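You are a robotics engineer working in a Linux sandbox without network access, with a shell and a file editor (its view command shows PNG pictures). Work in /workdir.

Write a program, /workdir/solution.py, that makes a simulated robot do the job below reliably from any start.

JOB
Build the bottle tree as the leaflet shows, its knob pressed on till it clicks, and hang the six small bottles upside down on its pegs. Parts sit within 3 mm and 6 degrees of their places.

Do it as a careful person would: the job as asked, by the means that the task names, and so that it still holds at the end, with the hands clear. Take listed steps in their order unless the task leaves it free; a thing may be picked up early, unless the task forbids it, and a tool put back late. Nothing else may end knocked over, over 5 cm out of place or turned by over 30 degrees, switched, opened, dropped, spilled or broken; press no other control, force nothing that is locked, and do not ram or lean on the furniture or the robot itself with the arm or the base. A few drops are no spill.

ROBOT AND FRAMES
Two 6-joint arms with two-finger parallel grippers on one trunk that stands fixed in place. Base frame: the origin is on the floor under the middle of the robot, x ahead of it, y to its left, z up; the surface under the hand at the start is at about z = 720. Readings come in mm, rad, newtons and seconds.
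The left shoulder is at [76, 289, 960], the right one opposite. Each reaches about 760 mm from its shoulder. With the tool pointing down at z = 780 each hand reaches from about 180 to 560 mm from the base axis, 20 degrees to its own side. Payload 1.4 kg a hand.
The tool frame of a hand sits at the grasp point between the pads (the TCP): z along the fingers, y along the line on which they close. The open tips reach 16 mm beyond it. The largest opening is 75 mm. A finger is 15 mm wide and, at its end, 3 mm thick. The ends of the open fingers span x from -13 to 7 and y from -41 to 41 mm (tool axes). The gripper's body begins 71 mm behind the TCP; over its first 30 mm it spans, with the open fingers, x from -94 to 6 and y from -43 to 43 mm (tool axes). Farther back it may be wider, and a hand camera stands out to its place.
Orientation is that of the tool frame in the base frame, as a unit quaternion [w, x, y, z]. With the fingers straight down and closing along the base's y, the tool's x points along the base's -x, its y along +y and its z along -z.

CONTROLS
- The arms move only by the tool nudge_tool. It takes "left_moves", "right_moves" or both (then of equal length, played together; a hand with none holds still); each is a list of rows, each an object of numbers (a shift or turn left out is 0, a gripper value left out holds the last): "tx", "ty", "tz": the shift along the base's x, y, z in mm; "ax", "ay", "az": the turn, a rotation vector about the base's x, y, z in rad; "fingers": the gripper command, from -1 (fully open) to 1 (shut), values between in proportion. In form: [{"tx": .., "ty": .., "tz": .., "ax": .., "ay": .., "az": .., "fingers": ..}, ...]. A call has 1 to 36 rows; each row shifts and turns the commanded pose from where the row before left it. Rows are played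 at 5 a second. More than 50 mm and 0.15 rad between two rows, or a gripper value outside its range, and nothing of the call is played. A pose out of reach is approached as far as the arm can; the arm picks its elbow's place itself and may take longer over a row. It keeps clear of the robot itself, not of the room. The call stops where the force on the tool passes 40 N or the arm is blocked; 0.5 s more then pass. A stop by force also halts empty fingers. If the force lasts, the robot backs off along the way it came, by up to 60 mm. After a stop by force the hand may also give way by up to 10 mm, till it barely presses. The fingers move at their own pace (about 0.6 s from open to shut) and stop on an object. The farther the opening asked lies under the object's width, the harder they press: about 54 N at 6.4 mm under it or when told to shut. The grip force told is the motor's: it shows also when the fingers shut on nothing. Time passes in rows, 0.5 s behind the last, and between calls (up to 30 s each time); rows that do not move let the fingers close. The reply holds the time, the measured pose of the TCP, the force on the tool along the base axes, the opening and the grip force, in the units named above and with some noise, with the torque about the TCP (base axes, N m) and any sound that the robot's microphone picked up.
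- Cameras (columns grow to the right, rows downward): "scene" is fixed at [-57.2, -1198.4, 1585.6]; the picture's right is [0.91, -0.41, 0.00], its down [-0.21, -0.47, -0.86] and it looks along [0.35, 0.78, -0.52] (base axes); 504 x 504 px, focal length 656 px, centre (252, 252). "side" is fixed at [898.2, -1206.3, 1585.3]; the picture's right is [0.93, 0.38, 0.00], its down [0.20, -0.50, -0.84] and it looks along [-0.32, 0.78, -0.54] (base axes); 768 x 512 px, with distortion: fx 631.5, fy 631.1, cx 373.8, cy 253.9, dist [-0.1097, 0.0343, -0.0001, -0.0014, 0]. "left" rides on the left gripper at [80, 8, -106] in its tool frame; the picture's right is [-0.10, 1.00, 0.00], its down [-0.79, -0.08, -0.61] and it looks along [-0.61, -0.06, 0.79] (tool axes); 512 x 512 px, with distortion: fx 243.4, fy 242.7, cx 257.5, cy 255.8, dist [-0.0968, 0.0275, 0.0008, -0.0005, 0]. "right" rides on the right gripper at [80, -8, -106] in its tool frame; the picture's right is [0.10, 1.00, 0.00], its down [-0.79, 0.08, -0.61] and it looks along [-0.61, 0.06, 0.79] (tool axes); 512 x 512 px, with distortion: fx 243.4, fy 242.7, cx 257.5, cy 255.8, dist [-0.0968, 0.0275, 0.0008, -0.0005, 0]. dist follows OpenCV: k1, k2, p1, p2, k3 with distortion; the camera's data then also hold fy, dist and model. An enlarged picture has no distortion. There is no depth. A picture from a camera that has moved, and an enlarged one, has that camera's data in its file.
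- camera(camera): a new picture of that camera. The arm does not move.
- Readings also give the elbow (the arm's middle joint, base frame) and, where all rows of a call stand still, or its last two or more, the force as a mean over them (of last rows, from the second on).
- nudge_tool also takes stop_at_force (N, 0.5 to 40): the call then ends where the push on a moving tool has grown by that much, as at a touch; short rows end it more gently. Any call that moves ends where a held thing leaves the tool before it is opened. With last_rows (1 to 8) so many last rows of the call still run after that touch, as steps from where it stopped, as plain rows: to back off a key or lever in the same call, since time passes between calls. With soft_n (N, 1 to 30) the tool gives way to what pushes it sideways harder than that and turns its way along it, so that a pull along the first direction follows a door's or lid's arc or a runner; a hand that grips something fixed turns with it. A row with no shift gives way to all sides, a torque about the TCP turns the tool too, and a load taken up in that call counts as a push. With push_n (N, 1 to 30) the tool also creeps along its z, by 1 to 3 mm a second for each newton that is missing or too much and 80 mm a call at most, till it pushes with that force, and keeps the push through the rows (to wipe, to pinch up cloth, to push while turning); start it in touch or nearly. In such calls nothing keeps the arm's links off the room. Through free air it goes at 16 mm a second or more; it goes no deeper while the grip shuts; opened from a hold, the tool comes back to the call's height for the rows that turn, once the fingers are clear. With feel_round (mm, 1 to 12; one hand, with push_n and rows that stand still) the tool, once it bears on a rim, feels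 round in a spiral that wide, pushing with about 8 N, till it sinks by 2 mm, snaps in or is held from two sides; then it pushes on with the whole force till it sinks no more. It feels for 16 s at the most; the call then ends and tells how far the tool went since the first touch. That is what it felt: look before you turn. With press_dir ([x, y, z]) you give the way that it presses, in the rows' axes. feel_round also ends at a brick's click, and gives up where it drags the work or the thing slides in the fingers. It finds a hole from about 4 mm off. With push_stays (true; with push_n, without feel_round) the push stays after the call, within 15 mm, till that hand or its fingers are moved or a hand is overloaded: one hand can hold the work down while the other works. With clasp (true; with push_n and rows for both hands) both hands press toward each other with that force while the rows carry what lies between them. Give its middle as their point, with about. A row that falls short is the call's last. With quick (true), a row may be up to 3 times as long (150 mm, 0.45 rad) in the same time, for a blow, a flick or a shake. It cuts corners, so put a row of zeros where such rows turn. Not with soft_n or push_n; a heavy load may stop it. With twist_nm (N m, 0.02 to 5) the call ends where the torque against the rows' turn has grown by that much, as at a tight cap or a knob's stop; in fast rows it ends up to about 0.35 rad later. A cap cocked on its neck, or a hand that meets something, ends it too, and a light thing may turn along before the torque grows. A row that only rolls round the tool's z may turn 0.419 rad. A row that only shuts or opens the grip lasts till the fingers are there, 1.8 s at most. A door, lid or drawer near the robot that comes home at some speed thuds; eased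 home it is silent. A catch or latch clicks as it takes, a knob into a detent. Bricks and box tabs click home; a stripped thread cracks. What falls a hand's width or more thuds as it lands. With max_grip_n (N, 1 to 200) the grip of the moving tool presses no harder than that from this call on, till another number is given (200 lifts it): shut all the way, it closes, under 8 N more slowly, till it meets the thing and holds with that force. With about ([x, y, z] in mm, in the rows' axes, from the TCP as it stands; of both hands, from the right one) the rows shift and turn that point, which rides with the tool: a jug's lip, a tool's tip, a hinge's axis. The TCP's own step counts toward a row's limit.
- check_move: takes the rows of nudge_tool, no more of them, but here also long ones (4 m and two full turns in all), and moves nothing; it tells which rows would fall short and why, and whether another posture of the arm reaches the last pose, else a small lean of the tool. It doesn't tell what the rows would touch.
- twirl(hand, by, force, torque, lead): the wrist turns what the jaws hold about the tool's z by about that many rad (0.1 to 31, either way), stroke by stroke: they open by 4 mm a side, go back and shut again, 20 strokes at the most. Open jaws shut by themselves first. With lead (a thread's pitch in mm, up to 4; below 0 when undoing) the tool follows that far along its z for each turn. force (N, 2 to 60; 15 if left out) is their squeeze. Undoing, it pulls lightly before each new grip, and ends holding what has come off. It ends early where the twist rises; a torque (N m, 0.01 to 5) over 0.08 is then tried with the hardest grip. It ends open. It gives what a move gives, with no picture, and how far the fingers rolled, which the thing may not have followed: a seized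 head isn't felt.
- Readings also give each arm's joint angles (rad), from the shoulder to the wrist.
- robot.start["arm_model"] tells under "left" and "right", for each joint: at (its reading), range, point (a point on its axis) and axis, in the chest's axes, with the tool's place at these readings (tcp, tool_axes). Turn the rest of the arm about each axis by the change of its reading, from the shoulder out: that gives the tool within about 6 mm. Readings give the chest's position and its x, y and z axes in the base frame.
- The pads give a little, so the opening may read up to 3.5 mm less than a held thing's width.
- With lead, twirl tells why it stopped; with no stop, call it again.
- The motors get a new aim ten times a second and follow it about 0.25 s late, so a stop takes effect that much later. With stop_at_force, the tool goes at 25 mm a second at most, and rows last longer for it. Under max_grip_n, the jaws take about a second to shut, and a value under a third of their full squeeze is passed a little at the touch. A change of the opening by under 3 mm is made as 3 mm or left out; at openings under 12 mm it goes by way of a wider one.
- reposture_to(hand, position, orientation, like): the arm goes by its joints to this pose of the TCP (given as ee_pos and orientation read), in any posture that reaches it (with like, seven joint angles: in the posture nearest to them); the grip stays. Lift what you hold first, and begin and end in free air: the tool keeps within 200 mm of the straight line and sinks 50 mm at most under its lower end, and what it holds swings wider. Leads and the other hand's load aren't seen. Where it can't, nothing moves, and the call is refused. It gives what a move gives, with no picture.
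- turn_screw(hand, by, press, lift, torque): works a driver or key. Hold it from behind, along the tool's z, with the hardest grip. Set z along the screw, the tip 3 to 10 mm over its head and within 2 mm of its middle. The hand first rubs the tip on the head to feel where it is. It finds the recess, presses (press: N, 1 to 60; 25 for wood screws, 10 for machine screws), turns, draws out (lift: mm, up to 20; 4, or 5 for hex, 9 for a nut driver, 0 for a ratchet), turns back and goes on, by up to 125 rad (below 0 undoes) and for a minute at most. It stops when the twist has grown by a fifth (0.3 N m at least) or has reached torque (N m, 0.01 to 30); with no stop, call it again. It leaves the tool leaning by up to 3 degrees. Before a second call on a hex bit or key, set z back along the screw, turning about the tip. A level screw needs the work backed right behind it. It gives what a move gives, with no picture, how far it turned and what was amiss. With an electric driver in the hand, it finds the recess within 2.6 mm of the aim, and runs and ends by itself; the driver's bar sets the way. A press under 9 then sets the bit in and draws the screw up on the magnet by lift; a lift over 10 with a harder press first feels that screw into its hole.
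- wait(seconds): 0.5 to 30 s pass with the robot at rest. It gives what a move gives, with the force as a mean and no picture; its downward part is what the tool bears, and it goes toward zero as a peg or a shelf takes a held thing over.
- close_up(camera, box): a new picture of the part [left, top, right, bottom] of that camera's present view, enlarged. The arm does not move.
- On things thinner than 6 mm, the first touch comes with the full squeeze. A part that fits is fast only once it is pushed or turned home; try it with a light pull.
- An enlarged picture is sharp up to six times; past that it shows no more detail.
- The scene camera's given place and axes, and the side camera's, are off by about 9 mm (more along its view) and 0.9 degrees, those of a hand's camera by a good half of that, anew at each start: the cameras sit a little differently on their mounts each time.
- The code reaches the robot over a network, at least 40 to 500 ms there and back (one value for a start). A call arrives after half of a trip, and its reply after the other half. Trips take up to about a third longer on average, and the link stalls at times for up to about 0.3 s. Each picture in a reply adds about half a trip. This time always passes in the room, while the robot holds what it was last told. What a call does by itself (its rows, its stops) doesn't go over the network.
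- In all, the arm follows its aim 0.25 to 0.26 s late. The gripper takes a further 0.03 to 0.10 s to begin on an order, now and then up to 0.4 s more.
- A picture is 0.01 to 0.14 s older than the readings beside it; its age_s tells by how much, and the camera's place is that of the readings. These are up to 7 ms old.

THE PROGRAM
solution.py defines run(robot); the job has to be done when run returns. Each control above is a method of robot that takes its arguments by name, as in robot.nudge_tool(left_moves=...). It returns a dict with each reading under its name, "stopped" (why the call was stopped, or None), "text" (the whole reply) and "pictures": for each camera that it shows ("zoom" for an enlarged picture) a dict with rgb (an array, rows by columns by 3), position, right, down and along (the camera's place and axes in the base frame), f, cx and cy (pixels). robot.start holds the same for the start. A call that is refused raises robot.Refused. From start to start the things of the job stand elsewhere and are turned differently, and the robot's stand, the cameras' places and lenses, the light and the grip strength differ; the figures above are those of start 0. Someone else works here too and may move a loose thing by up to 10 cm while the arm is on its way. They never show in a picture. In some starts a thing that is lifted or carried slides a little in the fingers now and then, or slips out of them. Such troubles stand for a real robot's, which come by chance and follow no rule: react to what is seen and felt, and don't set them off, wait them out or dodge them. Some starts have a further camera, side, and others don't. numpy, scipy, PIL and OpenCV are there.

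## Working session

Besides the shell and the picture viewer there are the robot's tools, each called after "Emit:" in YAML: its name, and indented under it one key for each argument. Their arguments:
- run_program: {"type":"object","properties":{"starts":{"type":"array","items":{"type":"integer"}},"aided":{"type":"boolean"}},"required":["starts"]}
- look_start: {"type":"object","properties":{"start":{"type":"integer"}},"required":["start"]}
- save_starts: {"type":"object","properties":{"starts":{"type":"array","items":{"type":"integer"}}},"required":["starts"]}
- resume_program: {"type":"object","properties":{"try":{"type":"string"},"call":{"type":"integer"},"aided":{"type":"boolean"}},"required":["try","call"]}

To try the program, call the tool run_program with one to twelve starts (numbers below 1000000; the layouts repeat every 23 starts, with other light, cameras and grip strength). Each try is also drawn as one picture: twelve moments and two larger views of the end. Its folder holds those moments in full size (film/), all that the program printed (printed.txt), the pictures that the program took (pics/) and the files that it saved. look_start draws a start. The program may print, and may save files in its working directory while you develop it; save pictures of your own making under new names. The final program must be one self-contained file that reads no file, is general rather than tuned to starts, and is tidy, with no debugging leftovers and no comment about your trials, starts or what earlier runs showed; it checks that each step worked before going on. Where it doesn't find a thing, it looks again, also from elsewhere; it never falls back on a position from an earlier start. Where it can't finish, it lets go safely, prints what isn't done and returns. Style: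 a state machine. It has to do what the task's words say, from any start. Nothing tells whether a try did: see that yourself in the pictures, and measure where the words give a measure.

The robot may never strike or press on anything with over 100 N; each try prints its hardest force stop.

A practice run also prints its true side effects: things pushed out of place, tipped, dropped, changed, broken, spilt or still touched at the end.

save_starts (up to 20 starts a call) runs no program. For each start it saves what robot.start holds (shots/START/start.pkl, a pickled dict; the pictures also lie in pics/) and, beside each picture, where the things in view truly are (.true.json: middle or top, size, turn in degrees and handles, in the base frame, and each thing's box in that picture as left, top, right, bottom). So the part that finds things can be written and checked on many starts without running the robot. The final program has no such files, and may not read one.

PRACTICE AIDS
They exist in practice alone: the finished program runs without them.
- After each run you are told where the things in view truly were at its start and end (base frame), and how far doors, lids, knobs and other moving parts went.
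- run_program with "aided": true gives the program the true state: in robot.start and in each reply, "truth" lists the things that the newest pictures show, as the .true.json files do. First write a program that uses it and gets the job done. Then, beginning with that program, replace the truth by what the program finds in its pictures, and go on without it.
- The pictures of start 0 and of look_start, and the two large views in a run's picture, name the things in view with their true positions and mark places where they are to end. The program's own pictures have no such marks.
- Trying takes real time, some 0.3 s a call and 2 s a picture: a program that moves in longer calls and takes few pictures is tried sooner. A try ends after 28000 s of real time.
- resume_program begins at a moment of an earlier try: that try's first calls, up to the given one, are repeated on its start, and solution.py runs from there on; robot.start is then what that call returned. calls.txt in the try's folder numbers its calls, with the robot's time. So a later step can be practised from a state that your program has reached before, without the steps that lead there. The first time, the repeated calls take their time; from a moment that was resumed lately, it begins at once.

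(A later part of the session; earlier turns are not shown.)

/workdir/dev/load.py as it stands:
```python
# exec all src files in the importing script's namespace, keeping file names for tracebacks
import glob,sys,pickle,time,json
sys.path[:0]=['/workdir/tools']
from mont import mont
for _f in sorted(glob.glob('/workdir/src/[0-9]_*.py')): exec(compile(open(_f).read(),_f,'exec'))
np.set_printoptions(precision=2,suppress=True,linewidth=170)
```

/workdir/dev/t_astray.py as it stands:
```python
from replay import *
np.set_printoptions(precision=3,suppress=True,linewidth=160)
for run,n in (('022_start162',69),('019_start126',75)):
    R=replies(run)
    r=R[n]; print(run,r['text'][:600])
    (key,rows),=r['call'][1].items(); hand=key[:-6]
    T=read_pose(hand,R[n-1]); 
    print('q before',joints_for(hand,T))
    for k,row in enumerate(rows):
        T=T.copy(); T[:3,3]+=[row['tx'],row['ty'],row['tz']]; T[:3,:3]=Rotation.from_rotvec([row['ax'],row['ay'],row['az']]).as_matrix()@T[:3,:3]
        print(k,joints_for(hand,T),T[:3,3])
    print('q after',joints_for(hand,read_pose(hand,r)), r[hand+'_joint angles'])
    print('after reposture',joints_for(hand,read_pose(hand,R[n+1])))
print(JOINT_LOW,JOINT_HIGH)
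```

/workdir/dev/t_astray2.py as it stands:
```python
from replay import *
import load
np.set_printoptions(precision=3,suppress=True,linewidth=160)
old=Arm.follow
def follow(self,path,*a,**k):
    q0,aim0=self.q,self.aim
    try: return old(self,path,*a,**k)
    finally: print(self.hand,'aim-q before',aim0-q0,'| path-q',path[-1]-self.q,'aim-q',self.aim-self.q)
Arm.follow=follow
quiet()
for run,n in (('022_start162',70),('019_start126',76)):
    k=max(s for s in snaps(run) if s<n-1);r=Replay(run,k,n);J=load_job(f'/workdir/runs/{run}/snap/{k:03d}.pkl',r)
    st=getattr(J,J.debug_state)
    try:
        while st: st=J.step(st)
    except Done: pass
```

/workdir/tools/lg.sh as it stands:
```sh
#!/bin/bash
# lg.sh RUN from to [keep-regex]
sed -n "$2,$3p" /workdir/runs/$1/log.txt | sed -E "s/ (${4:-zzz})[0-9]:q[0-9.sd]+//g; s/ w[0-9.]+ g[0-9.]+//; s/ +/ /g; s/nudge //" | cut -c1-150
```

Emit:
run_program:
  starts: [176,177,178,180,181,182,183,185]

```text
start 176: the program ran to its end; ended at 1012 s after 699 calls; force stops 0; side effects: none; picture: runs/023_start176/film.png
truly, at the start (base frame, mm): bottle tree foot middle [519.0, 8.0, 785.0], turned -5.0 degrees; upper tier middle [384.0, 465.0, 768.0], turned -40.0 degrees; draining peg middle [534.0, 335.0, 785.0], turned -117.0 degrees; small sauce bottle middle [518.0, -241.0, 800.0], turned -156.0 degrees; draining peg middle [579.0, 312.0, 785.0], turned -117.0 degrees; small sauce bottle middle [419.0, -335.0, 800.0], turned -30.0 degrees; draining peg middle [511.0, 291.0, 785.0], turned -117.0 degrees; small sauce bottle middle [741.0, -261.0, 800.0], turned -142.0 degrees; draining peg middle [556.0, 268.0, 785.0], turned -117.0 degrees; small sauce bottle middle [438.0, -208.0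, 800.0], turned -175.0 degrees; draining peg middle [489.0, 246.0, 785.0], turned -117.0 degrees; small sauce bottle middle [556.0, -356.0, 800.0], turned -158.0 degrees; draining peg middle [533.0, 223.0, 785.0], turned -117.0 degrees; small sauce bottle middle [780.0, -363.0, 800.0], turned -44.0 degrees; top knob middle [656.0, 339.0, 738.0], turned 25.0 degrees; peg holder middle [534.0, 279.0, 740.0], turned -117.0 degrees
truly, at the end (base frame, mm): bottle tree foot middle [502.0, -7.0, 785.0], turned -130.0 degrees; upper tier middle [492.0, -11.0, 878.0], turned 110.0 degrees; small sauce bottle middle [600.0, 28.0, 853.0], turned -160.0 degrees; small sauce bottle middle [581.0, -75.0, 955.0], turned 69.0 degrees; small sauce bottle middle [423.0, 59.0, 853.0], turned -72.0 degrees; small sauce bottle middle [485.0, -109.0, 853.0], turned 13.0 degrees; small sauce bottle middle [519.0, 94.0, 956.0], turned 155.0 degrees; small sauce bottle middle [405.0, -44.0, 955.0], turned 144.0 degrees; top knob middle [502.0, -8.0, 933.0], turned -89.0 degrees; peg holder middle [534.0, 278.0, 740.0], turned -117.0 degrees
The bottle tree is built and the six bottles hang on it.
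calls 699 t 1011 cpu 79 {'survey': 2, 'turn': 4, 'fetch': 15, 'enter': 14, 'regrip': 0, 'put_down': 0, 'check': 14} ['a move was cut short (stopped in row 7 (righ']

start 177: the program ran to its end; ended at 969 s after 680 calls; force stops 0; side effects: none; picture: runs/023_start177/film.png
truly, at the start (base frame, mm): bottle tree foot middle [477.0, -14.0, 785.0], turned -93.0 degrees; upper tier middle [650.0, 220.0, 768.0], turned 37.0 degrees; draining peg middle [445.0, 296.0, 785.0], turned -74.0 degrees; small sauce bottle middle [445.0, -236.0, 800.0], turned -86.0 degrees; draining peg middle [493.0, 310.0, 785.0], turned -74.0 degrees; small sauce bottle middle [659.0, -174.0, 800.0], turned 79.0 degrees; draining peg middle [459.0, 248.0, 785.0], turned -74.0 degrees; small sauce bottle middle [592.0, -254.0, 800.0], turned 15.0 degrees; draining peg middle [507.0, 262.0, 785.0], turned -74.0 degrees; small sauce bottle middle [733.0, -288.0, 800.0], turned -48.0 degrees; draining peg middle [472.0, 200.0, 785.0], turned -74.0 degrees; small sauce bottle middle [474.0, -338.0, 800.0], turned -147.0 degrees; draining peg middle [520.0, 214.0, 785.0], turned -74.0 degrees; small sauce bottle middle [654.0, -389.0, 800.0], turned -67.0 degrees; top knob middle [562.0, 414.0, 738.0], turned 178.0 degrees; peg holder middle [483.0, 255.0, 740.0], turned -74.0 degrees
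truly, at the end (base frame, mm): bottle tree foot middle [478.0, -18.0, 785.0], turned 93.0 degrees; upper tier middle [484.0, -27.0, 878.0], turned -148.0 degrees; small sauce bottle middle [581.0, -13.0, 853.0], turned -160.0 degrees; small sauce bottle middle [430.0, -110.0, 853.0], turned 138.0 degrees; small sauce bottle middle [422.0, 69.0, 853.0], turned 77.0 degrees; small sauce bottle middle [374.0, -23.0, 956.0], turned 111.0 degrees; small sauce bottle middle [533.0, -105.0, 956.0], turned -165.0 degrees; small sauce bottle middle [525.0, 73.0, 956.0], turned -49.0 degrees; top knob middle [478.0, -18.0, 933.0], turned -46.0 degrees; peg holder middle [483.0, 255.0, 740.0], turned -74.0 degrees
The bottle tree is built and the six bottles hang on it.
calls 680 t 968 cpu 88 {'survey': 1, 'turn': 4, 'fetch': 14, 'enter': 14, 'regrip': 0, 'put_down': 0, 'check': 14} []

start 178: the program ran to its end; ended at 862 s after 645 calls; force stops 0; side effects: none; picture: runs/023_start178/film.png
truly, at the start (base frame, mm): bottle tree foot middle [388.0, -39.0, 785.0], turned -179.0 degrees; upper tier middle [592.0, 178.0, 768.0], turned 88.0 degrees; draining peg middle [314.0, 254.0, 785.0], turned -92.0 degrees; small sauce bottle middle [351.0, -335.0, 800.0], turned 74.0 degrees; draining peg middle [364.0, 252.0, 785.0], turned -92.0 degrees; small sauce bottle middle [435.0, -409.0, 800.0], turned -29.0 degrees; draining peg middle [312.0, 204.0, 785.0], turned -92.0 degrees; small sauce bottle middle [653.0, -464.0, 800.0], turned -58.0 degrees; draining peg middle [362.0, 202.0, 785.0], turned -92.0 degrees; small sauce bottle middle [463.0, -312.0, 800.0], turned 178.0 degrees; draining peg middle [311.0, 154.0, 785.0], turned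 -92.0 degrees; small sauce bottle middle [330.0, -463.0, 800.0], turned -54.0 degrees; draining peg middle [361.0, 152.0, 785.0], turned -92.0 degrees; small sauce bottle middle [682.0, -163.0, 800.0], turned -158.0 degrees; top knob middle [452.0, 376.0, 738.0], turned -155.0 degrees; peg holder middle [337.0, 203.0, 740.0], turned -92.0 degrees
truly, at the end (base frame, mm): bottle tree foot middle [398.0, -31.0, 785.0], turned 66.0 degrees; upper tier middle [406.0, -24.0, 878.0], turned -55.0 degrees; small sauce bottle middle [314.0, -92.0, 853.0], turned 23.0 degrees; small sauce bottle middle [482.0, 29.0, 956.0], turned -101.0 degrees; small sauce bottle middle [407.0, -133.0, 956.0], turned -131.0 degrees; small sauce bottle middle [387.0, 72.0, 853.0], turned 153.0 degrees; small sauce bottle middle [304.0, 14.0, 956.0], turned -63.0 degrees; small sauce bottle middle [492.0, -73.0, 853.0], turned 139.0 degrees; top knob middle [397.0, -30.0, 933.0], turned 30.0 degrees; peg holder middle [338.0, 202.0, 740.0], turned -92.0 degrees
The bottle tree is built and the six bottles hang on it.
calls 645 t 861 cpu 83 {'survey': 2, 'turn': 3, 'fetch': 15, 'enter': 14, 'regrip': 0, 'put_down': 0, 'check': 14} ['the upper tier is not where it was']

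start 180: the program ran to its end; ended at 1224 s after 721 calls; force stops 0; side effects: none; picture: runs/023_start180/film.png
truly, at the start (base frame, mm): bottle tree foot middle [461.0, -38.0, 785.0], turned -91.0 degrees; upper tier middle [607.0, 209.0, 768.0], turned -52.0 degrees; draining peg middle [431.0, 317.0, 785.0], turned -118.0 degrees; small sauce bottle middle [456.0, -502.0, 800.0], turned 65.0 degrees; draining peg middle [475.0, 294.0, 785.0], turned -118.0 degrees; small sauce bottle middle [377.0, -395.0, 800.0], turned -85.0 degrees; draining peg middle [408.0, 273.0, 785.0], turned -118.0 degrees; small sauce bottle middle [378.0, -303.0, 800.0], turned 73.0 degrees; draining peg middle [452.0, 250.0, 785.0], turned -118.0 degrees; small sauce bottle middle [531.0, -297.0, 800.0], turned -91.0 degrees; draining peg middle [385.0, 228.0, 785.0], turned -118.0 degrees; small sauce bottle middle [457.0, -266.0, 800.0], turned -92.0 degrees; draining peg middle [429.0, 205.0, 785.0], turned -118.0 degrees; small sauce bottle middle [610.0, -376.0, 800.0], turned -154.0 degrees; top knob middle [540.0, 391.0, 738.0], turned 61.0 degrees; peg holder middle [430.0, 261.0, 740.0], turned -118.0 degrees
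truly, at the end (base frame, mm): bottle tree foot middle [458.0, -15.0, 785.0], turned -119.0 degrees; upper tier middle [468.0, -20.0, 878.0], turned -119.0 degrees; small sauce bottle middle [371.0, -70.0, 956.0], turned -123.0 degrees; small sauce bottle middle [456.0, 89.0, 955.0], turned -37.0 degrees; small sauce bottle middle [460.0, -118.0, 853.0], turned 43.0 degrees; small sauce bottle middle [367.0, 36.0, 853.0], turned -180.0 degrees; small sauce bottle middle [547.0, 39.0, 853.0], turned 107.0 degrees; small sauce bottle middle [549.0, -64.0, 955.0], turned 59.0 degrees; top knob middle [458.0, -15.0, 933.0], turned -26.0 degrees; peg holder middle [430.0, 259.0, 740.0], turned -117.0 degrees
The bottle tree is built and the six bottles hang on it.
calls 721 t 1221 cpu 86 {'survey': 1, 'turn': 4, 'fetch': 15, 'enter': 14, 'regrip': 0, 'put_down': 1, 'check': 14} []

start 181: the program ran to its end; ended at 1110 s after 727 calls; force stops 0; side effects: none; picture: runs/023_start181/film.png
truly, at the start (base frame, mm): bottle tree foot middle [539.0, -102.0, 785.0], turned -104.0 degrees; upper tier middle [540.0, 157.0, 768.0], turned -106.0 degrees; draining peg middle [381.0, 236.0, 785.0], turned -100.0 degrees; small sauce bottle middle [699.0, -384.0, 800.0], turned -9.0 degrees; draining peg middle [430.0, 227.0, 785.0], turned -100.0 degrees; small sauce bottle middle [446.0, -312.0, 800.0], turned -139.0 degrees; draining peg middle [372.0, 187.0, 785.0], turned -100.0 degrees; small sauce bottle middle [444.0, -420.0, 800.0], turned 150.0 degrees; draining peg middle [421.0, 178.0, 785.0], turned -100.0 degrees; small sauce bottle middle [559.0, -447.0, 800.0], turned -117.0 degrees; draining peg middle [363.0, 137.0, 785.0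], turned -100.0 degrees; small sauce bottle middle [356.0, -356.0, 800.0], turned -22.0 degrees; draining peg middle [412.0, 129.0, 785.0], turned -100.0 degrees; small sauce bottle middle [521.0, -558.0, 800.0], turned 81.0 degrees; top knob middle [342.0, 28.0, 738.0], turned 4.0 degrees; peg holder middle [396.0, 182.0, 740.0], turned -100.0 degrees
truly, at the end (base frame, mm): bottle tree foot middle [510.0, -76.0, 785.0], turned -10.0 degrees; upper tier middle [512.0, -65.0, 878.0], turned -9.0 degrees; small sauce bottle middle [608.0, -41.0, 853.0], turned 111.0 degrees; small sauce bottle middle [492.0, -178.0, 853.0], turned -27.0 degrees; small sauce bottle middle [589.0, -142.0, 956.0], turned -102.0 degrees; small sauce bottle middle [414.0, -113.0, 955.0], turned 159.0 degrees; small sauce bottle middle [431.0, -9.0, 853.0], turned 68.0 degrees; small sauce bottle middle [526.0, 26.0, 956.0], turned -18.0 degrees; top knob middle [510.0, -76.0, 933.0], turned 53.0 degrees; peg holder middle [396.0, 181.0, 740.0], turned -100.0 degrees
The bottle tree is built and the six bottles hang on it.
calls 727 t 1108 cpu 83 {'survey': 2, 'turn': 5, 'fetch': 16, 'enter': 14, 'regrip': 0, 'put_down': 0, 'check': 14} ['the knob is not where it was', 'the left arm did not get where it was sent']

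start 182: the program ran to its end; ended at 944 s after 710 calls; force stops 0; side effects: none; picture: runs/023_start182/film.png
truly, at the start (base frame, mm): bottle tree foot middle [523.0, -14.0, 785.0], turned -83.0 degrees; upper tier middle [579.0, 221.0, 768.0], turned -26.0 degrees; draining peg middle [359.0, 344.0, 785.0], turned -82.0 degrees; small sauce bottle middle [506.0, -365.0, 800.0], turned -82.0 degrees; draining peg middle [409.0, 351.0, 785.0], turned -82.0 degrees; small sauce bottle middle [739.0, -202.0, 800.0], turned 158.0 degrees; draining peg middle [366.0, 294.0, 785.0], turned -82.0 degrees; small sauce bottle middle [386.0, -404.0, 800.0], turned -37.0 degrees; draining peg middle [416.0, 301.0, 785.0], turned -82.0 degrees; small sauce bottle middle [645.0, -212.0, 800.0], turned -107.0 degrees; draining peg middle [373.0, 245.0, 785.0], turned -82.0 degrees; small sauce bottle middle [502.0, -229.0, 800.0], turned -27.0 degrees; draining peg middle [422.0, 252.0, 785.0], turned -82.0 degrees; small sauce bottle middle [401.0, -298.0, 800.0], turned 107.0 degrees; top knob middle [623.0, 348.0, 738.0], turned 10.0 degrees; peg holder middle [391.0, 298.0, 740.0], turned -82.0 degrees
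truly, at the end (base frame, mm): bottle tree foot middle [504.0, -19.0, 785.0], turned 111.0 degrees; upper tier middle [494.0, -23.0, 878.0], turned 111.0 degrees; small sauce bottle middle [583.0, -85.0, 956.0], turned 155.0 degrees; small sauce bottle middle [424.0, 46.0, 853.0], turned -44.0 degrees; small sauce bottle middle [523.0, 82.0, 956.0], turned 102.0 degrees; small sauce bottle middle [487.0, -122.0, 853.0], turned -26.0 degrees; small sauce bottle middle [601.0, 18.0, 853.0], turned 158.0 degrees; small sauce bottle middle [407.0, -57.0, 955.0], turned -21.0 degrees; top knob middle [504.0, -19.0, 933.0], turned -179.0 degrees; peg holder middle [395.0, 298.0, 740.0], turned -83.0 degrees
The bottle tree is built and the six bottles hang on it.
calls 710 t 944 cpu 81 {'survey': 1, 'turn': 5, 'fetch': 14, 'enter': 14, 'regrip': 0, 'put_down': 0, 'check': 14} []

start 183: the program ran to its end; ended at 1021 s after 718 calls; force stops 0; side effects: none; picture: runs/023_start183/film.png
truly, at the start (base frame, mm): bottle tree foot middle [468.0, 65.0, 785.0], turned 86.0 degrees; upper tier middle [455.0, 341.0, 768.0], turned -179.0 degrees; draining peg middle [288.0, 376.0, 785.0], turned -84.0 degrees; small sauce bottle middle [368.0, -373.0, 800.0], turned -49.0 degrees; draining peg middle [338.0, 381.0, 785.0], turned -84.0 degrees; small sauce bottle middle [589.0, -150.0, 800.0], turned 33.0 degrees; draining peg middle [293.0, 326.0, 785.0], turned -84.0 degrees; small sauce bottle middle [410.0, -279.0, 800.0], turned -16.0 degrees; draining peg middle [343.0, 331.0, 785.0], turned -84.0 degrees; small sauce bottle middle [272.0, 6.0, 800.0], turned -102.0 degrees; draining peg middle [298.0, 276.0, 785.0], turned -84.0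 degrees; small sauce bottle middle [597.0, -332.0, 800.0], turned -168.0 degrees; draining peg middle [348.0, 281.0, 785.0], turned -84.0 degrees; small sauce bottle middle [632.0, -441.0, 800.0], turned -133.0 degrees; top knob middle [640.0, 450.0, 738.0], turned 46.0 degrees; peg holder middle [318.0, 328.0, 740.0], turned -84.0 degrees
truly, at the end (base frame, mm): bottle tree foot middle [445.0, 69.0, 785.0], turned -144.0 degrees; upper tier middle [451.0, 60.0, 878.0], turned -144.0 degrees; small sauce bottle middle [506.0, -14.0, 955.0], turned -61.0 degrees; small sauce bottle middle [403.0, -26.0, 853.0], turned -39.0 degrees; small sauce bottle middle [548.0, 81.0, 853.0], turned 85.0 degrees; small sauce bottle middle [383.0, 153.0, 853.0], turned -149.0 degrees; small sauce bottle middle [342.0, 58.0, 956.0], turned -93.0 degrees; small sauce bottle middle [487.0, 164.0, 955.0], turned 125.0 degrees; top knob middle [445.0, 69.0, 933.0], turned 127.0 degrees; peg holder middle [321.0, 329.0, 740.0], turned -85.0 degrees
The bottle tree is built and the six bottles hang on it.
calls 718 t 1010 cpu 89 {'survey': 4, 'turn': 5, 'fetch': 16, 'enter': 14, 'regrip': 0, 'put_down': 0, 'check': 14} ['the upper tier is not where it was', 'the left arm did not get where it was sent', 'a part is no longer on the tree', 'a part is no longer on the tree']

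start 185: the program ran to its end; ended at 984 s after 683 calls; force stops 0; side effects: none; picture: runs/023_start185/film.png
truly, at the start (base frame, mm): bottle tree foot middle [547.0, -56.0, 785.0], turned 90.0 degrees; upper tier middle [639.0, 173.0, 768.0], turned 108.0 degrees; draining peg middle [465.0, 271.0, 785.0], turned -102.0 degrees; small sauce bottle middle [345.0, -59.0, 800.0], turned -162.0 degrees; draining peg middle [514.0, 261.0, 785.0], turned -102.0 degrees; small sauce bottle middle [399.0, -533.0, 800.0], turned 71.0 degrees; draining peg middle [455.0, 222.0, 785.0], turned -102.0 degrees; small sauce bottle middle [452.0, -385.0, 800.0], turned 167.0 degrees; draining peg middle [504.0, 212.0, 785.0], turned -102.0 degrees; small sauce bottle middle [430.0, -263.0, 800.0], turned 73.0 degrees; draining peg middle [445.0, 173.0, 785.0], turned -102.0 degrees; small sauce bottle middle [542.0, -286.0, 800.0], turned 50.0 degrees; draining peg middle [494.0, 163.0, 785.0], turned -102.0 degrees; small sauce bottle middle [599.0, -397.0, 800.0], turned 123.0 degrees; top knob middle [674.0, 311.0, 738.0], turned 89.0 degrees; peg holder middle [480.0, 217.0, 740.0], turned -102.0 degrees
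truly, at the end (base frame, mm): bottle tree foot middle [508.0, -55.0, 785.0], turned -20.0 degrees; upper tier middle [511.0, -45.0, 878.0], turned -19.0 degrees; small sauce bottle middle [610.0, -36.0, 853.0], turned -96.0 degrees; small sauce bottle middle [541.0, 42.0, 956.0], turned -127.0 degrees; small sauce bottle middle [576.0, -133.0, 955.0], turned 178.0 degrees; small sauce bottle middle [441.0, 24.0, 853.0], turned 40.0 degrees; small sauce bottle middle [473.0, -153.0, 853.0], turned 110.0 degrees; small sauce bottle middle [406.0, -75.0, 955.0], turned -87.0 degrees; top knob middle [508.0, -55.0, 933.0], turned -34.0 degrees; peg holder middle [481.0, 216.0, 740.0], turned -102.0 degrees
The bottle tree is built and the six bottles hang on it.
calls 683 t 983 cpu 79 {'survey': 1, 'turn': 6, 'fetch': 14, 'enter': 14, 'regrip': 0, 'put_down': 0, 'check': 14} []
```

View /workdir/runs/023_start185/film.png

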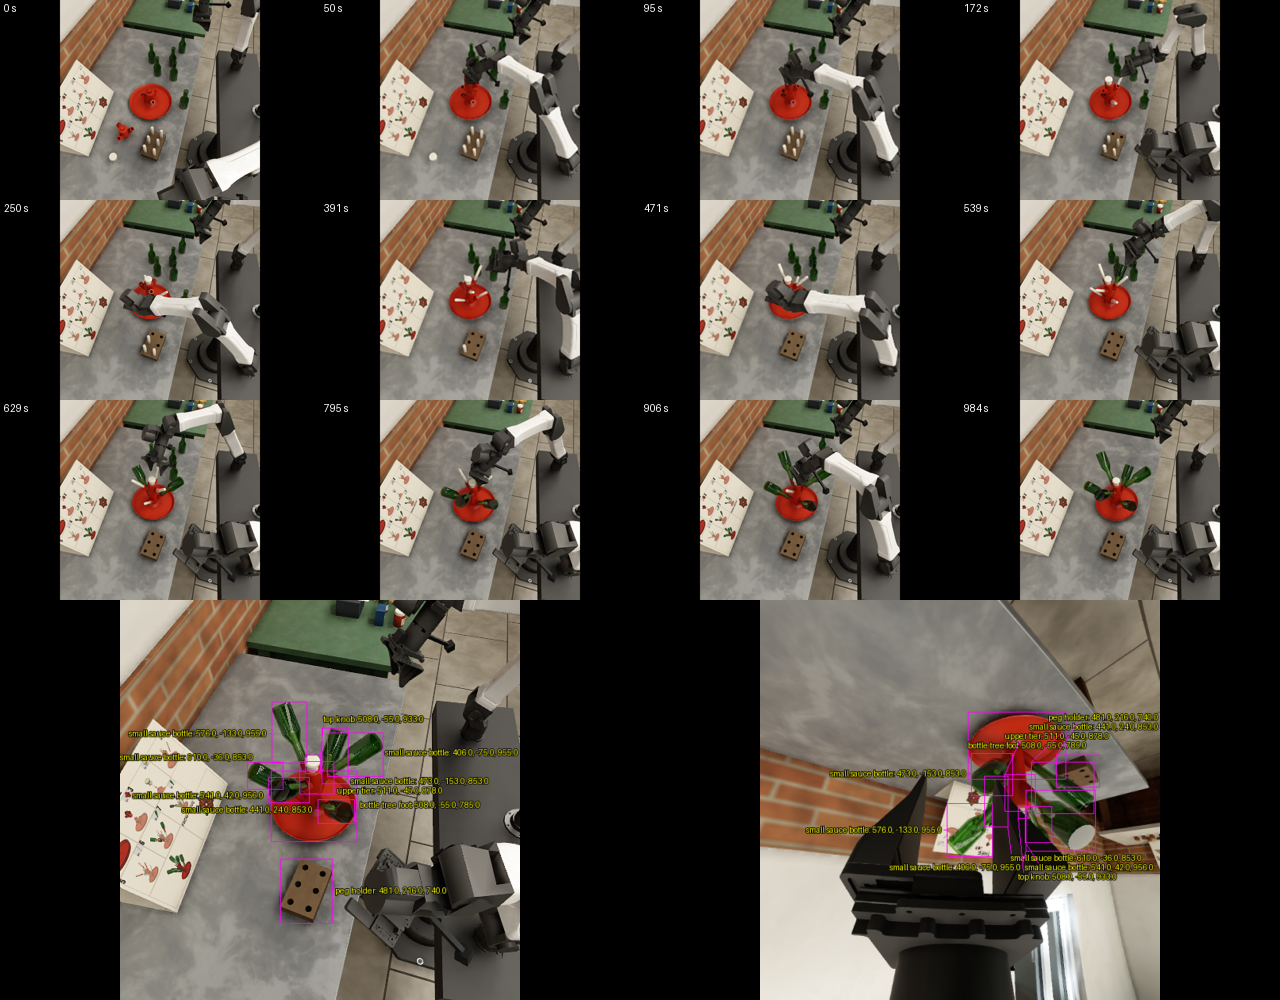

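```bash
cd /workdir; grep -n "SETBACK\|put_down\|gather" runs/023*/log.txt | cut -c1-170
```

```text
runs/023_start176/log.txt:985:  !! SETBACK a move was cut short (stopped in row 7 (right hand): the held thing left the tool; the commanded pose is now the measured one)
runs/023_start178/log.txt:26:  !! SETBACK the upper tier is not where it was
runs/023_start180/log.txt:1025:== put_down @658 t1116 cpu79 
runs/023_start181/log.txt:85:  !! SETBACK the knob is not where it was
runs/023_start181/log.txt:293:  !! SETBACK the left arm did not get where it was sent
runs/023_start183/log.txt:26:  !! SETBACK the upper tier is not where it was
runs/023_start183/log.txt:289:  !! SETBACK the left arm did not get where it was sent
runs/023_start183/log.txt:1099:  !! SETBACK a part is no longer on the tree
runs/023_start183/log.txt:1119:  !! SETBACK a part is no longer on the tree
```

```bash
cd /workdir; tools/lg.sh 023_start181 280 305 'bott|hold'; echo; tools/lg.sh 023_start183 276 302 'bott|hold'; echo; tools/lg.sh 023_start183 1080 1140 'peg|hold'; echo;  tools/lg.sh 023_start180 1005 1060 'peg|hold'
```

```text
== release @179 t233 cpu29 
 #180 t235 l2 p[464.4 -82. 838.5] F[-0.3 0.9 -0.4]
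 #181 t236 l1 p[464.4 -82. 838.5] F[ 0.1 -0.4 -0.4]
 #182 t238 l7 p[414.2 -42.5 867.2] F[ 3.5 -3.7 -3.9]
== check @182 t238 cpu29 
 #183 look left f243 foot0:q0.87 tier0:q0.89 knob0:q0.65 peg1:q0.90d2
 #184 look right f1395 foot0:q0.73 tier0:q0.92 peg1:q0.97s13
 #185 look left f602 foot0:q0.79 tier0:q0.89 knob0:q0.75 peg0:q1.00 peg1:q0.90
 miss [ 0.1 -0. -0.1 -1. -0.9 -0. ] sd [0.1 0.1 0.2]
== choose @185 t238 cpu29 
 #186 look scene f576 foot0:q0.81 tier0:q0.83 knob0:q0.92 peg1:q0.96 peg2:q1.00 peg3:q0.94 peg4:q1.00 peg5:q1.00
== fetch @186 t238 cpu30 left peg3
 #187 t244 l15 p[328. 144.1 848. ] F[ 3.8 -3. -2.9]
 !! SETBACK the left arm did not get where it was sent
== recover @187 t244 cpu30 
 #188 t245 repos l0 p[327.8 146.8 847.9] F[-0.7 -1.5 -0.1]
== choose @188 t245 cpu30 
 #189 look scene f576 foot0:q0.80 tier0:q0.82 knob0:q0.93 peg1:q0.96 peg2:q1.00 peg3:q0.98 peg4:q1.00 peg5:q1.00
== fetch @189 t245 cpu30 left peg5
 #190 t252 l24 p[344.7 285.6 843.8] F[-0.1 -0.3 2.3]
 #191 look left f243 foot0:q0.73 tier0:q0.85 knob0:q0.52 peg1:q0.66 peg3:q0.86 peg4:q0.86 peg5:q0.95
 #192 t255 l7 p[384.8 235.9 808.6] F[-2.6 0.6 2.3]
 #193 look left f448 peg5:q1.00
 #194 t256 l2 p[386.1 234.3 810.4] F[-0.3 0.7 1.1]
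 trim [ 0.6 1.7 -0.2 -0.3 -0.2 -0.1] -> [-1. 0.8 0.1 0.1 -0.8 -0.2]
 #195 t258 l1 p[385.8 233.8 810.6] F[1.2 2.4 1.2]

 #176 t212 l1 p[468.8 70.9 917. ] F[ 5.6 -2.2 0. ]
 #177 t215 l14 p[463.6 62.3 916.2] F[-4.9 5.8 -0.8]
 #178 t216 l2 p[463.8 62.6 916.4] F[-1.9 1.1 -0.4]
 #179 t217 l2 p[463.8 62.6 916.5] F[-2. 1.4 0.5]
 #180 t218 l1 p[463.9 62.8 916.5] F[-2.2 1.6 -1. ]
 #181 t220 l7 p[424.7 63.7 972.4] F[ 1.1 1.7 -2.6]
 #182 look left f243 foot0:q0.91 tier0:q0.94s20d2 knob0:q0.96s9 peg0:q1.00s9d3 peg1:q1.00s13d2
== choose @182 t220 cpu28 
 #183 look scene f692 foot0:q0.83 tier0:q0.56 peg1:q0.44 peg2:q1.00 peg3:q1.00 peg4:q1.00 peg5:q1.00
== fetch @183 t220 cpu28 left peg3
 #184 t224 l12 p[260.3 292.3 864.5] F[ 2.5 -3.2 1.3]
 #185 look left f243 foot0:q0.85 peg2:q0.74d2 peg3:q0.98d2 peg5:q0.85
 #186 t226 l7 p[272.5 305.2 840.5] F[ 0. -2.1 3.5]
 !! SETBACK the left arm did not get where it was sent
== recover @186 t226 cpu28 
 #187 t227 repos l0 p[275.9 303.3 841.2] F[-0.3 2.1 0.6]
 #188 t228 l2 p[275.9 303.2 841.2] F[0. 0.4 0. ]
 #189 t229 l1 p[275.9 303.2 841.2] F[-0.3 0.9 0.7]
 #190 t231 l5 p[262.9 291.4 863.9] F[ 1.2 2.3 -4.2]
== choose @190 t231 cpu28 
 #191 look scene f692 foot0:q0.92 tier0:q0.72 knob0:q0.94 peg0:q0.95 peg2:q1.00 peg3:q0.99 peg4:q1.00 peg5:q1.00
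== fetch @191 t231 cpu29 left peg2
 #192 t234 l9 p[312.3 311.5 872.6] F[-0.2 -1.8 2.5]
 #193 look left f243 foot0:q0.87 peg2:q0.89 peg3:q1.00 peg4:q0.82 peg5:q0.93
 #194 t236 l7 p[341.9 332.1 813.5] F[-0.6 -1.3 3.1]
 #195 look left f540 peg2:q0.88
 trim [-0.8 -0.5 -0. 0.2 -0.4 -0.1] -> [-0.8 -0.5 -0. 0.2 -0.4 -0.1]

 #689 t1004 l2 p[496.2 179.7 997.6] F[-0.1 0.5 0.2]
 #690 t1005 l1 p[496.2 179.6 997.6] F[ 0.6 0.5 -0.1]
 #691 t1007 l7 p[ 460.9 215.1 1043.6] F[-0.3 -1.3 -3.3]
== check @691 t1007 cpu81 
 #692 look left f243 foot0:q0.89d2 tier0:q0.89s27d4 bott4:q0.95d6 knob0:q0.99d5
== choose @692 t1007 cpu81 
 #693 look scene f692 foot0:q0.92 tier0:q0.82 knob0:q0.94
== inspect @693 t1007 cpu81 
 #694 t1010 l9 p[ 291.1 332.5 1014.8] F[ 3.3 -1. 2.6]
 confirm foot0 True
 confirm tier0 True
 confirm knob0 True
 confirm bott0 True
 settled bott1 [ 0.3 -0.7 3.2 1.1 -0.2 -0.1]
 confirm bott1 True
 confirm bott2 True
 confirm bott3 False
 confirm bott4 True
 confirm bott5 True
 !! SETBACK a part is no longer on the tree
== recover @698 t1010 cpu83 
== choose @698 t1010 cpu83 
 #699 look scene f692 foot0:q0.87 tier0:q0.87 knob0:q0.97
== survey @699 t1010 cpu83 
 confirm foot0 True
 confirm tier0 True
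 confirm bott3 True
== choose @703 t1010 cpu84 
 #704 look scene f692 foot0:q0.86 tier0:q0.88 knob0:q0.95
== inspect @704 t1010 cpu84 
 confirm foot0 True
 confirm tier0 True
 confirm knob0 True
 confirm bott0 True
 confirm bott1 True
 confirm bott2 True
 confirm bott3 False
 confirm bott4 True
 confirm bott5 True
 !! SETBACK a part is no longer on the tree
== recover @708 t1010 cpu86 
== choose @708 t1010 cpu86 
 #709 look scene f692 foot0:q0.87 tier0:q0.89 knob0:q0.96
== survey @709 t1010 cpu86 
 confirm foot0 True
 confirm tier0 True
 confirm bott3 True
== choose @713 t1010 cpu87 
 #714 look scene f692 foot0:q0.85 tier0:q0.88 knob0:q0.96
== inspect @714 t1010 cpu87 
 confirm foot0 True
 confirm tier0 True
 confirm knob0 True
 confirm bott0 True
 confirm bott1 True
 confirm bott2 True
 confirm bott3 True
 confirm bott4 True
 settled bott5 [-1.6 -1. 0.4 0.9 -1.3 0.6]
 confirm bott5 True

 #644 t1093 r19 p[460.3 -13.7 920.3] F[-4.6 -5.3 0.6]
 #645 t1094 r2 p[459.6 -13.2 920.7] F[-3.4 -2.7 -0.6]
 #646 t1096 r2 p[459.3 -12.9 920.8] F[-2.3 -3.6 0.3]
 #647 t1098 r1 p[459.5 -13.1 920.8] F[ 0. -0.5 -0.3]
 #648 t1100 r7 p[417. -1.6 974.2] F[-0.1 -0.2 -3.8]
 #649 look right f243 foot0:q0.79s9d4 tier0:q0.92s9d4 knob0:q0.86d4
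== choose @649 t1100 cpu76 
 #650 look scene f487 foot0:q0.98d2 tier0:q0.72d2 bott3:q0.96 knob0:q0.70d2
== fetch @650 t1100 cpu76 right bott3
 #651 t1106 r19 p[ 410.1 -477.9 899.2] F[-0.4 0.2 2.4]
 #652 look right f243 bott3:q0.92s8
 #653 t1109 r7 p[ 456.9 -505.2 856.9] F[-4.7 3.3 1.2]
 #654 look right f304 bott3:q0.85s13
 #655 t1111 r2 p[ 458.2 -506.2 857. ] F[-3.7 3. 2.3]
 #656 t1112 r2 p[ 457.1 -504.6 855.7] F[ 0. 0.2 -0.2]
 trim [-3.3 0.6 -1.4 -0.1 -0.6 -0.2] -> [-1.6 0.6 -1.2 -0.1 -0.4 0. ]
 #657 t1114 r1 p[ 456.8 -504.5 855.5] F[-0.1 0.8 -0.4]
 #658 t1116 r7 p[ 457.8 -503.9 909.1] F[ 0.5 0.8 -6.4]
== choose @658 t1116 cpu77 
== hand_over @658 t1116 cpu77 
== put_down @658 t1116 cpu79 
 #659 t1121 r6 p[ 548.7 -492.2 910.2] F[-7.2 2.4 -1.9]
 #660 look right f243 bott3:q0.87
 #661 t1125 r11 p[ 547.1 -492.9 856.2] F[0.4 0.2 1.5]
 #662 t1126 r2 p[ 547.4 -492.3 857. ] F[-0.2 0.4 -2.1]
 #663 t1128 r1 p[ 547.2 -492.3 856.9] F[ 1.2 -0.6 -0.2]
 #664 t1130 r7 p[ 499.2 -470.2 902.2] F[ 6.4 -2.5 -0.7]
 #665 look right f243 bott3:q0.93d2
== choose @665 t1130 cpu80 
 #666 look scene f487 foot0:q0.86 tier0:q0.65 bott3:q0.77 knob0:q0.83
== fetch @666 t1130 cpu80 right bott3
 #667 t1133 r4 p[ 500.7 -470.3 903.2] F[-7.3 1.2 -0.4]
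 #668 look right f243 bott3:q0.92
 #669 t1136 r8 p[ 551.2 -492.9 856.1] F[-7.2 3.3 0.5]
 #670 look right f299 bott3:q0.85s8
 #671 t1138 r2 p[ 547.2 -492.1 853.5] F[-6.6 2. -0.5]
 trim [-4.5 1. 0.4 -0.1 -0.8 -0.2] -> [ 1.4 -1.1 -0.8 0.4 0.6 -0.3]
 #672 t1140 r1 p[ 546.4 -492.4 853.1] F[-5.9 2.4 0.1]
 #673 t1142 r7 p[ 547. -490.9 905.6] F[ 0.3 0.5 -5.9]
== choose @673 t1142 cpu80 
== hand_over @673 t1142 cpu80 
 #674 t1148 r20 p[ 480. -228.1 1013.5] F[ 5.2 -4.9 -2.4]
 #675 t1155 l32 p[ 423.6 -82.3 1054.2] F[-0.7 -0.9 3.7]
 #676 look left f243 tier0:q0.96 bott3:q0.97d2 knob0:q0.84
 #677 t1158 l7 p[ 468.7 -133.7 1058.9] F[-4.4 5.6 0.3]
 #678 look left f299 bott3:q0.91
 #679 t1160 l2 p[ 468.7 -135.5 1059.6] F[0.6 0.7 2.7]
 trim [-0.3 0.9 -2.9 -0.2 -0.2 -0.5] -> [ 0.2 -1.1 -1.1 -0.7 -1.7 -1.1]
 #680 t1162 l1 p[ 469.7 -135. 1059.9] F[0.7 0.2 2.1]
 #681 t1163 r2 p[ 480.4 -228.8 1013.3] F[ 2.5 -0.5 -0.3]
 #682 t1165 r1 p[ 480.4 -229.2 1013.3] F[ 2.1 -1.2 0.3]
 #683 t1167 r7 p[ 458.8 -290.7 1041.6] F[-5.4 6. -1.2]
== choose @683 t1167 cpu81 
== approach @683 t1167 cpu81 left bott3
 #684 t1172 r21 p[ 302.8 -332.8 1021.4] F[ 3.2 -2.2 2.8]
 #685 t1178 l22 p[ 294.6 -125.9 1118.2] F[-0.9 9.3 -8.5]
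```

```bash
cd /workdir/dev && export OMP_NUM_THREADS=1 OPENBLAS_NUM_THREADS=1 && sed -i "s/(('022_start162',70),('019_start126',76))/(('023_start181',188),('023_start183',187))/" t_astray2.py && python t_astray2.py && sed -i "s/(('022_start162',69),('019_start126',75))/(('023_start181',187),('023_start183',186))/; s/\[:600\]/[:320]/" t_astray.py && python t_astray.py | sed 's/np.float64//; s/array//' | cut -c1-130
```

```text
left aim-q before [-0.008 -0.026  0.017  0.021  0.021 -0.015] | path-q [-0.001 -0.059  0.054  0.073  0.099 -0.194] aim-q [-0.008 -0.076  0.07   0.099  0.122 -0.212]
left aim-q before [-0.007 -0.035 -0.014  0.021  0.016 -0.019] | path-q [-0.002  0.003 -0.002  0.002  0.004 -0.007] aim-q [ 0.007 -0.012  0.017 -0.025  0.021 -0.024]
left aim-q before [ 0.007 -0.012  0.017 -0.025  0.021 -0.024] | path-q [ 0.151  0.136  0.057 -0.327 -0.052  0.193] aim-q [ 0.16   0.146  0.074 -0.356 -0.071  0.213]
023_start181 t: 244.3
left_ee_pos: [328.0, 144.1, 848.0]
left_orientation: [0.467, -0.045, 0.877, 0.109]
left_wrist_force: [3.8, -3.0, -2.9]
left_wrist_torque: [-0.09, -0.01, -0.14]
left_gripper_width: 39.0
left_grip_force: 0.0
left_joint angles: [0.892, 0.086, 0.0, 2.552, -0.038, 2.459, 0.731]
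left_elbow: [87.0, 266.9, 1223.0]
lefTraceback (most recent call last):
  File "/workdir/dev/t_astray.py", line 7, in <module>
    T=read_pose(hand,R[n-1]);
  File "/workdir/src/1_geometry.py", line 174, in read_pose
    w, x, y, z = reply[hand + '_orientation']
                 ~~~~~^^^^^^^^^^^^^^^^^^^^^^^
KeyError: 'left_orientation'
```

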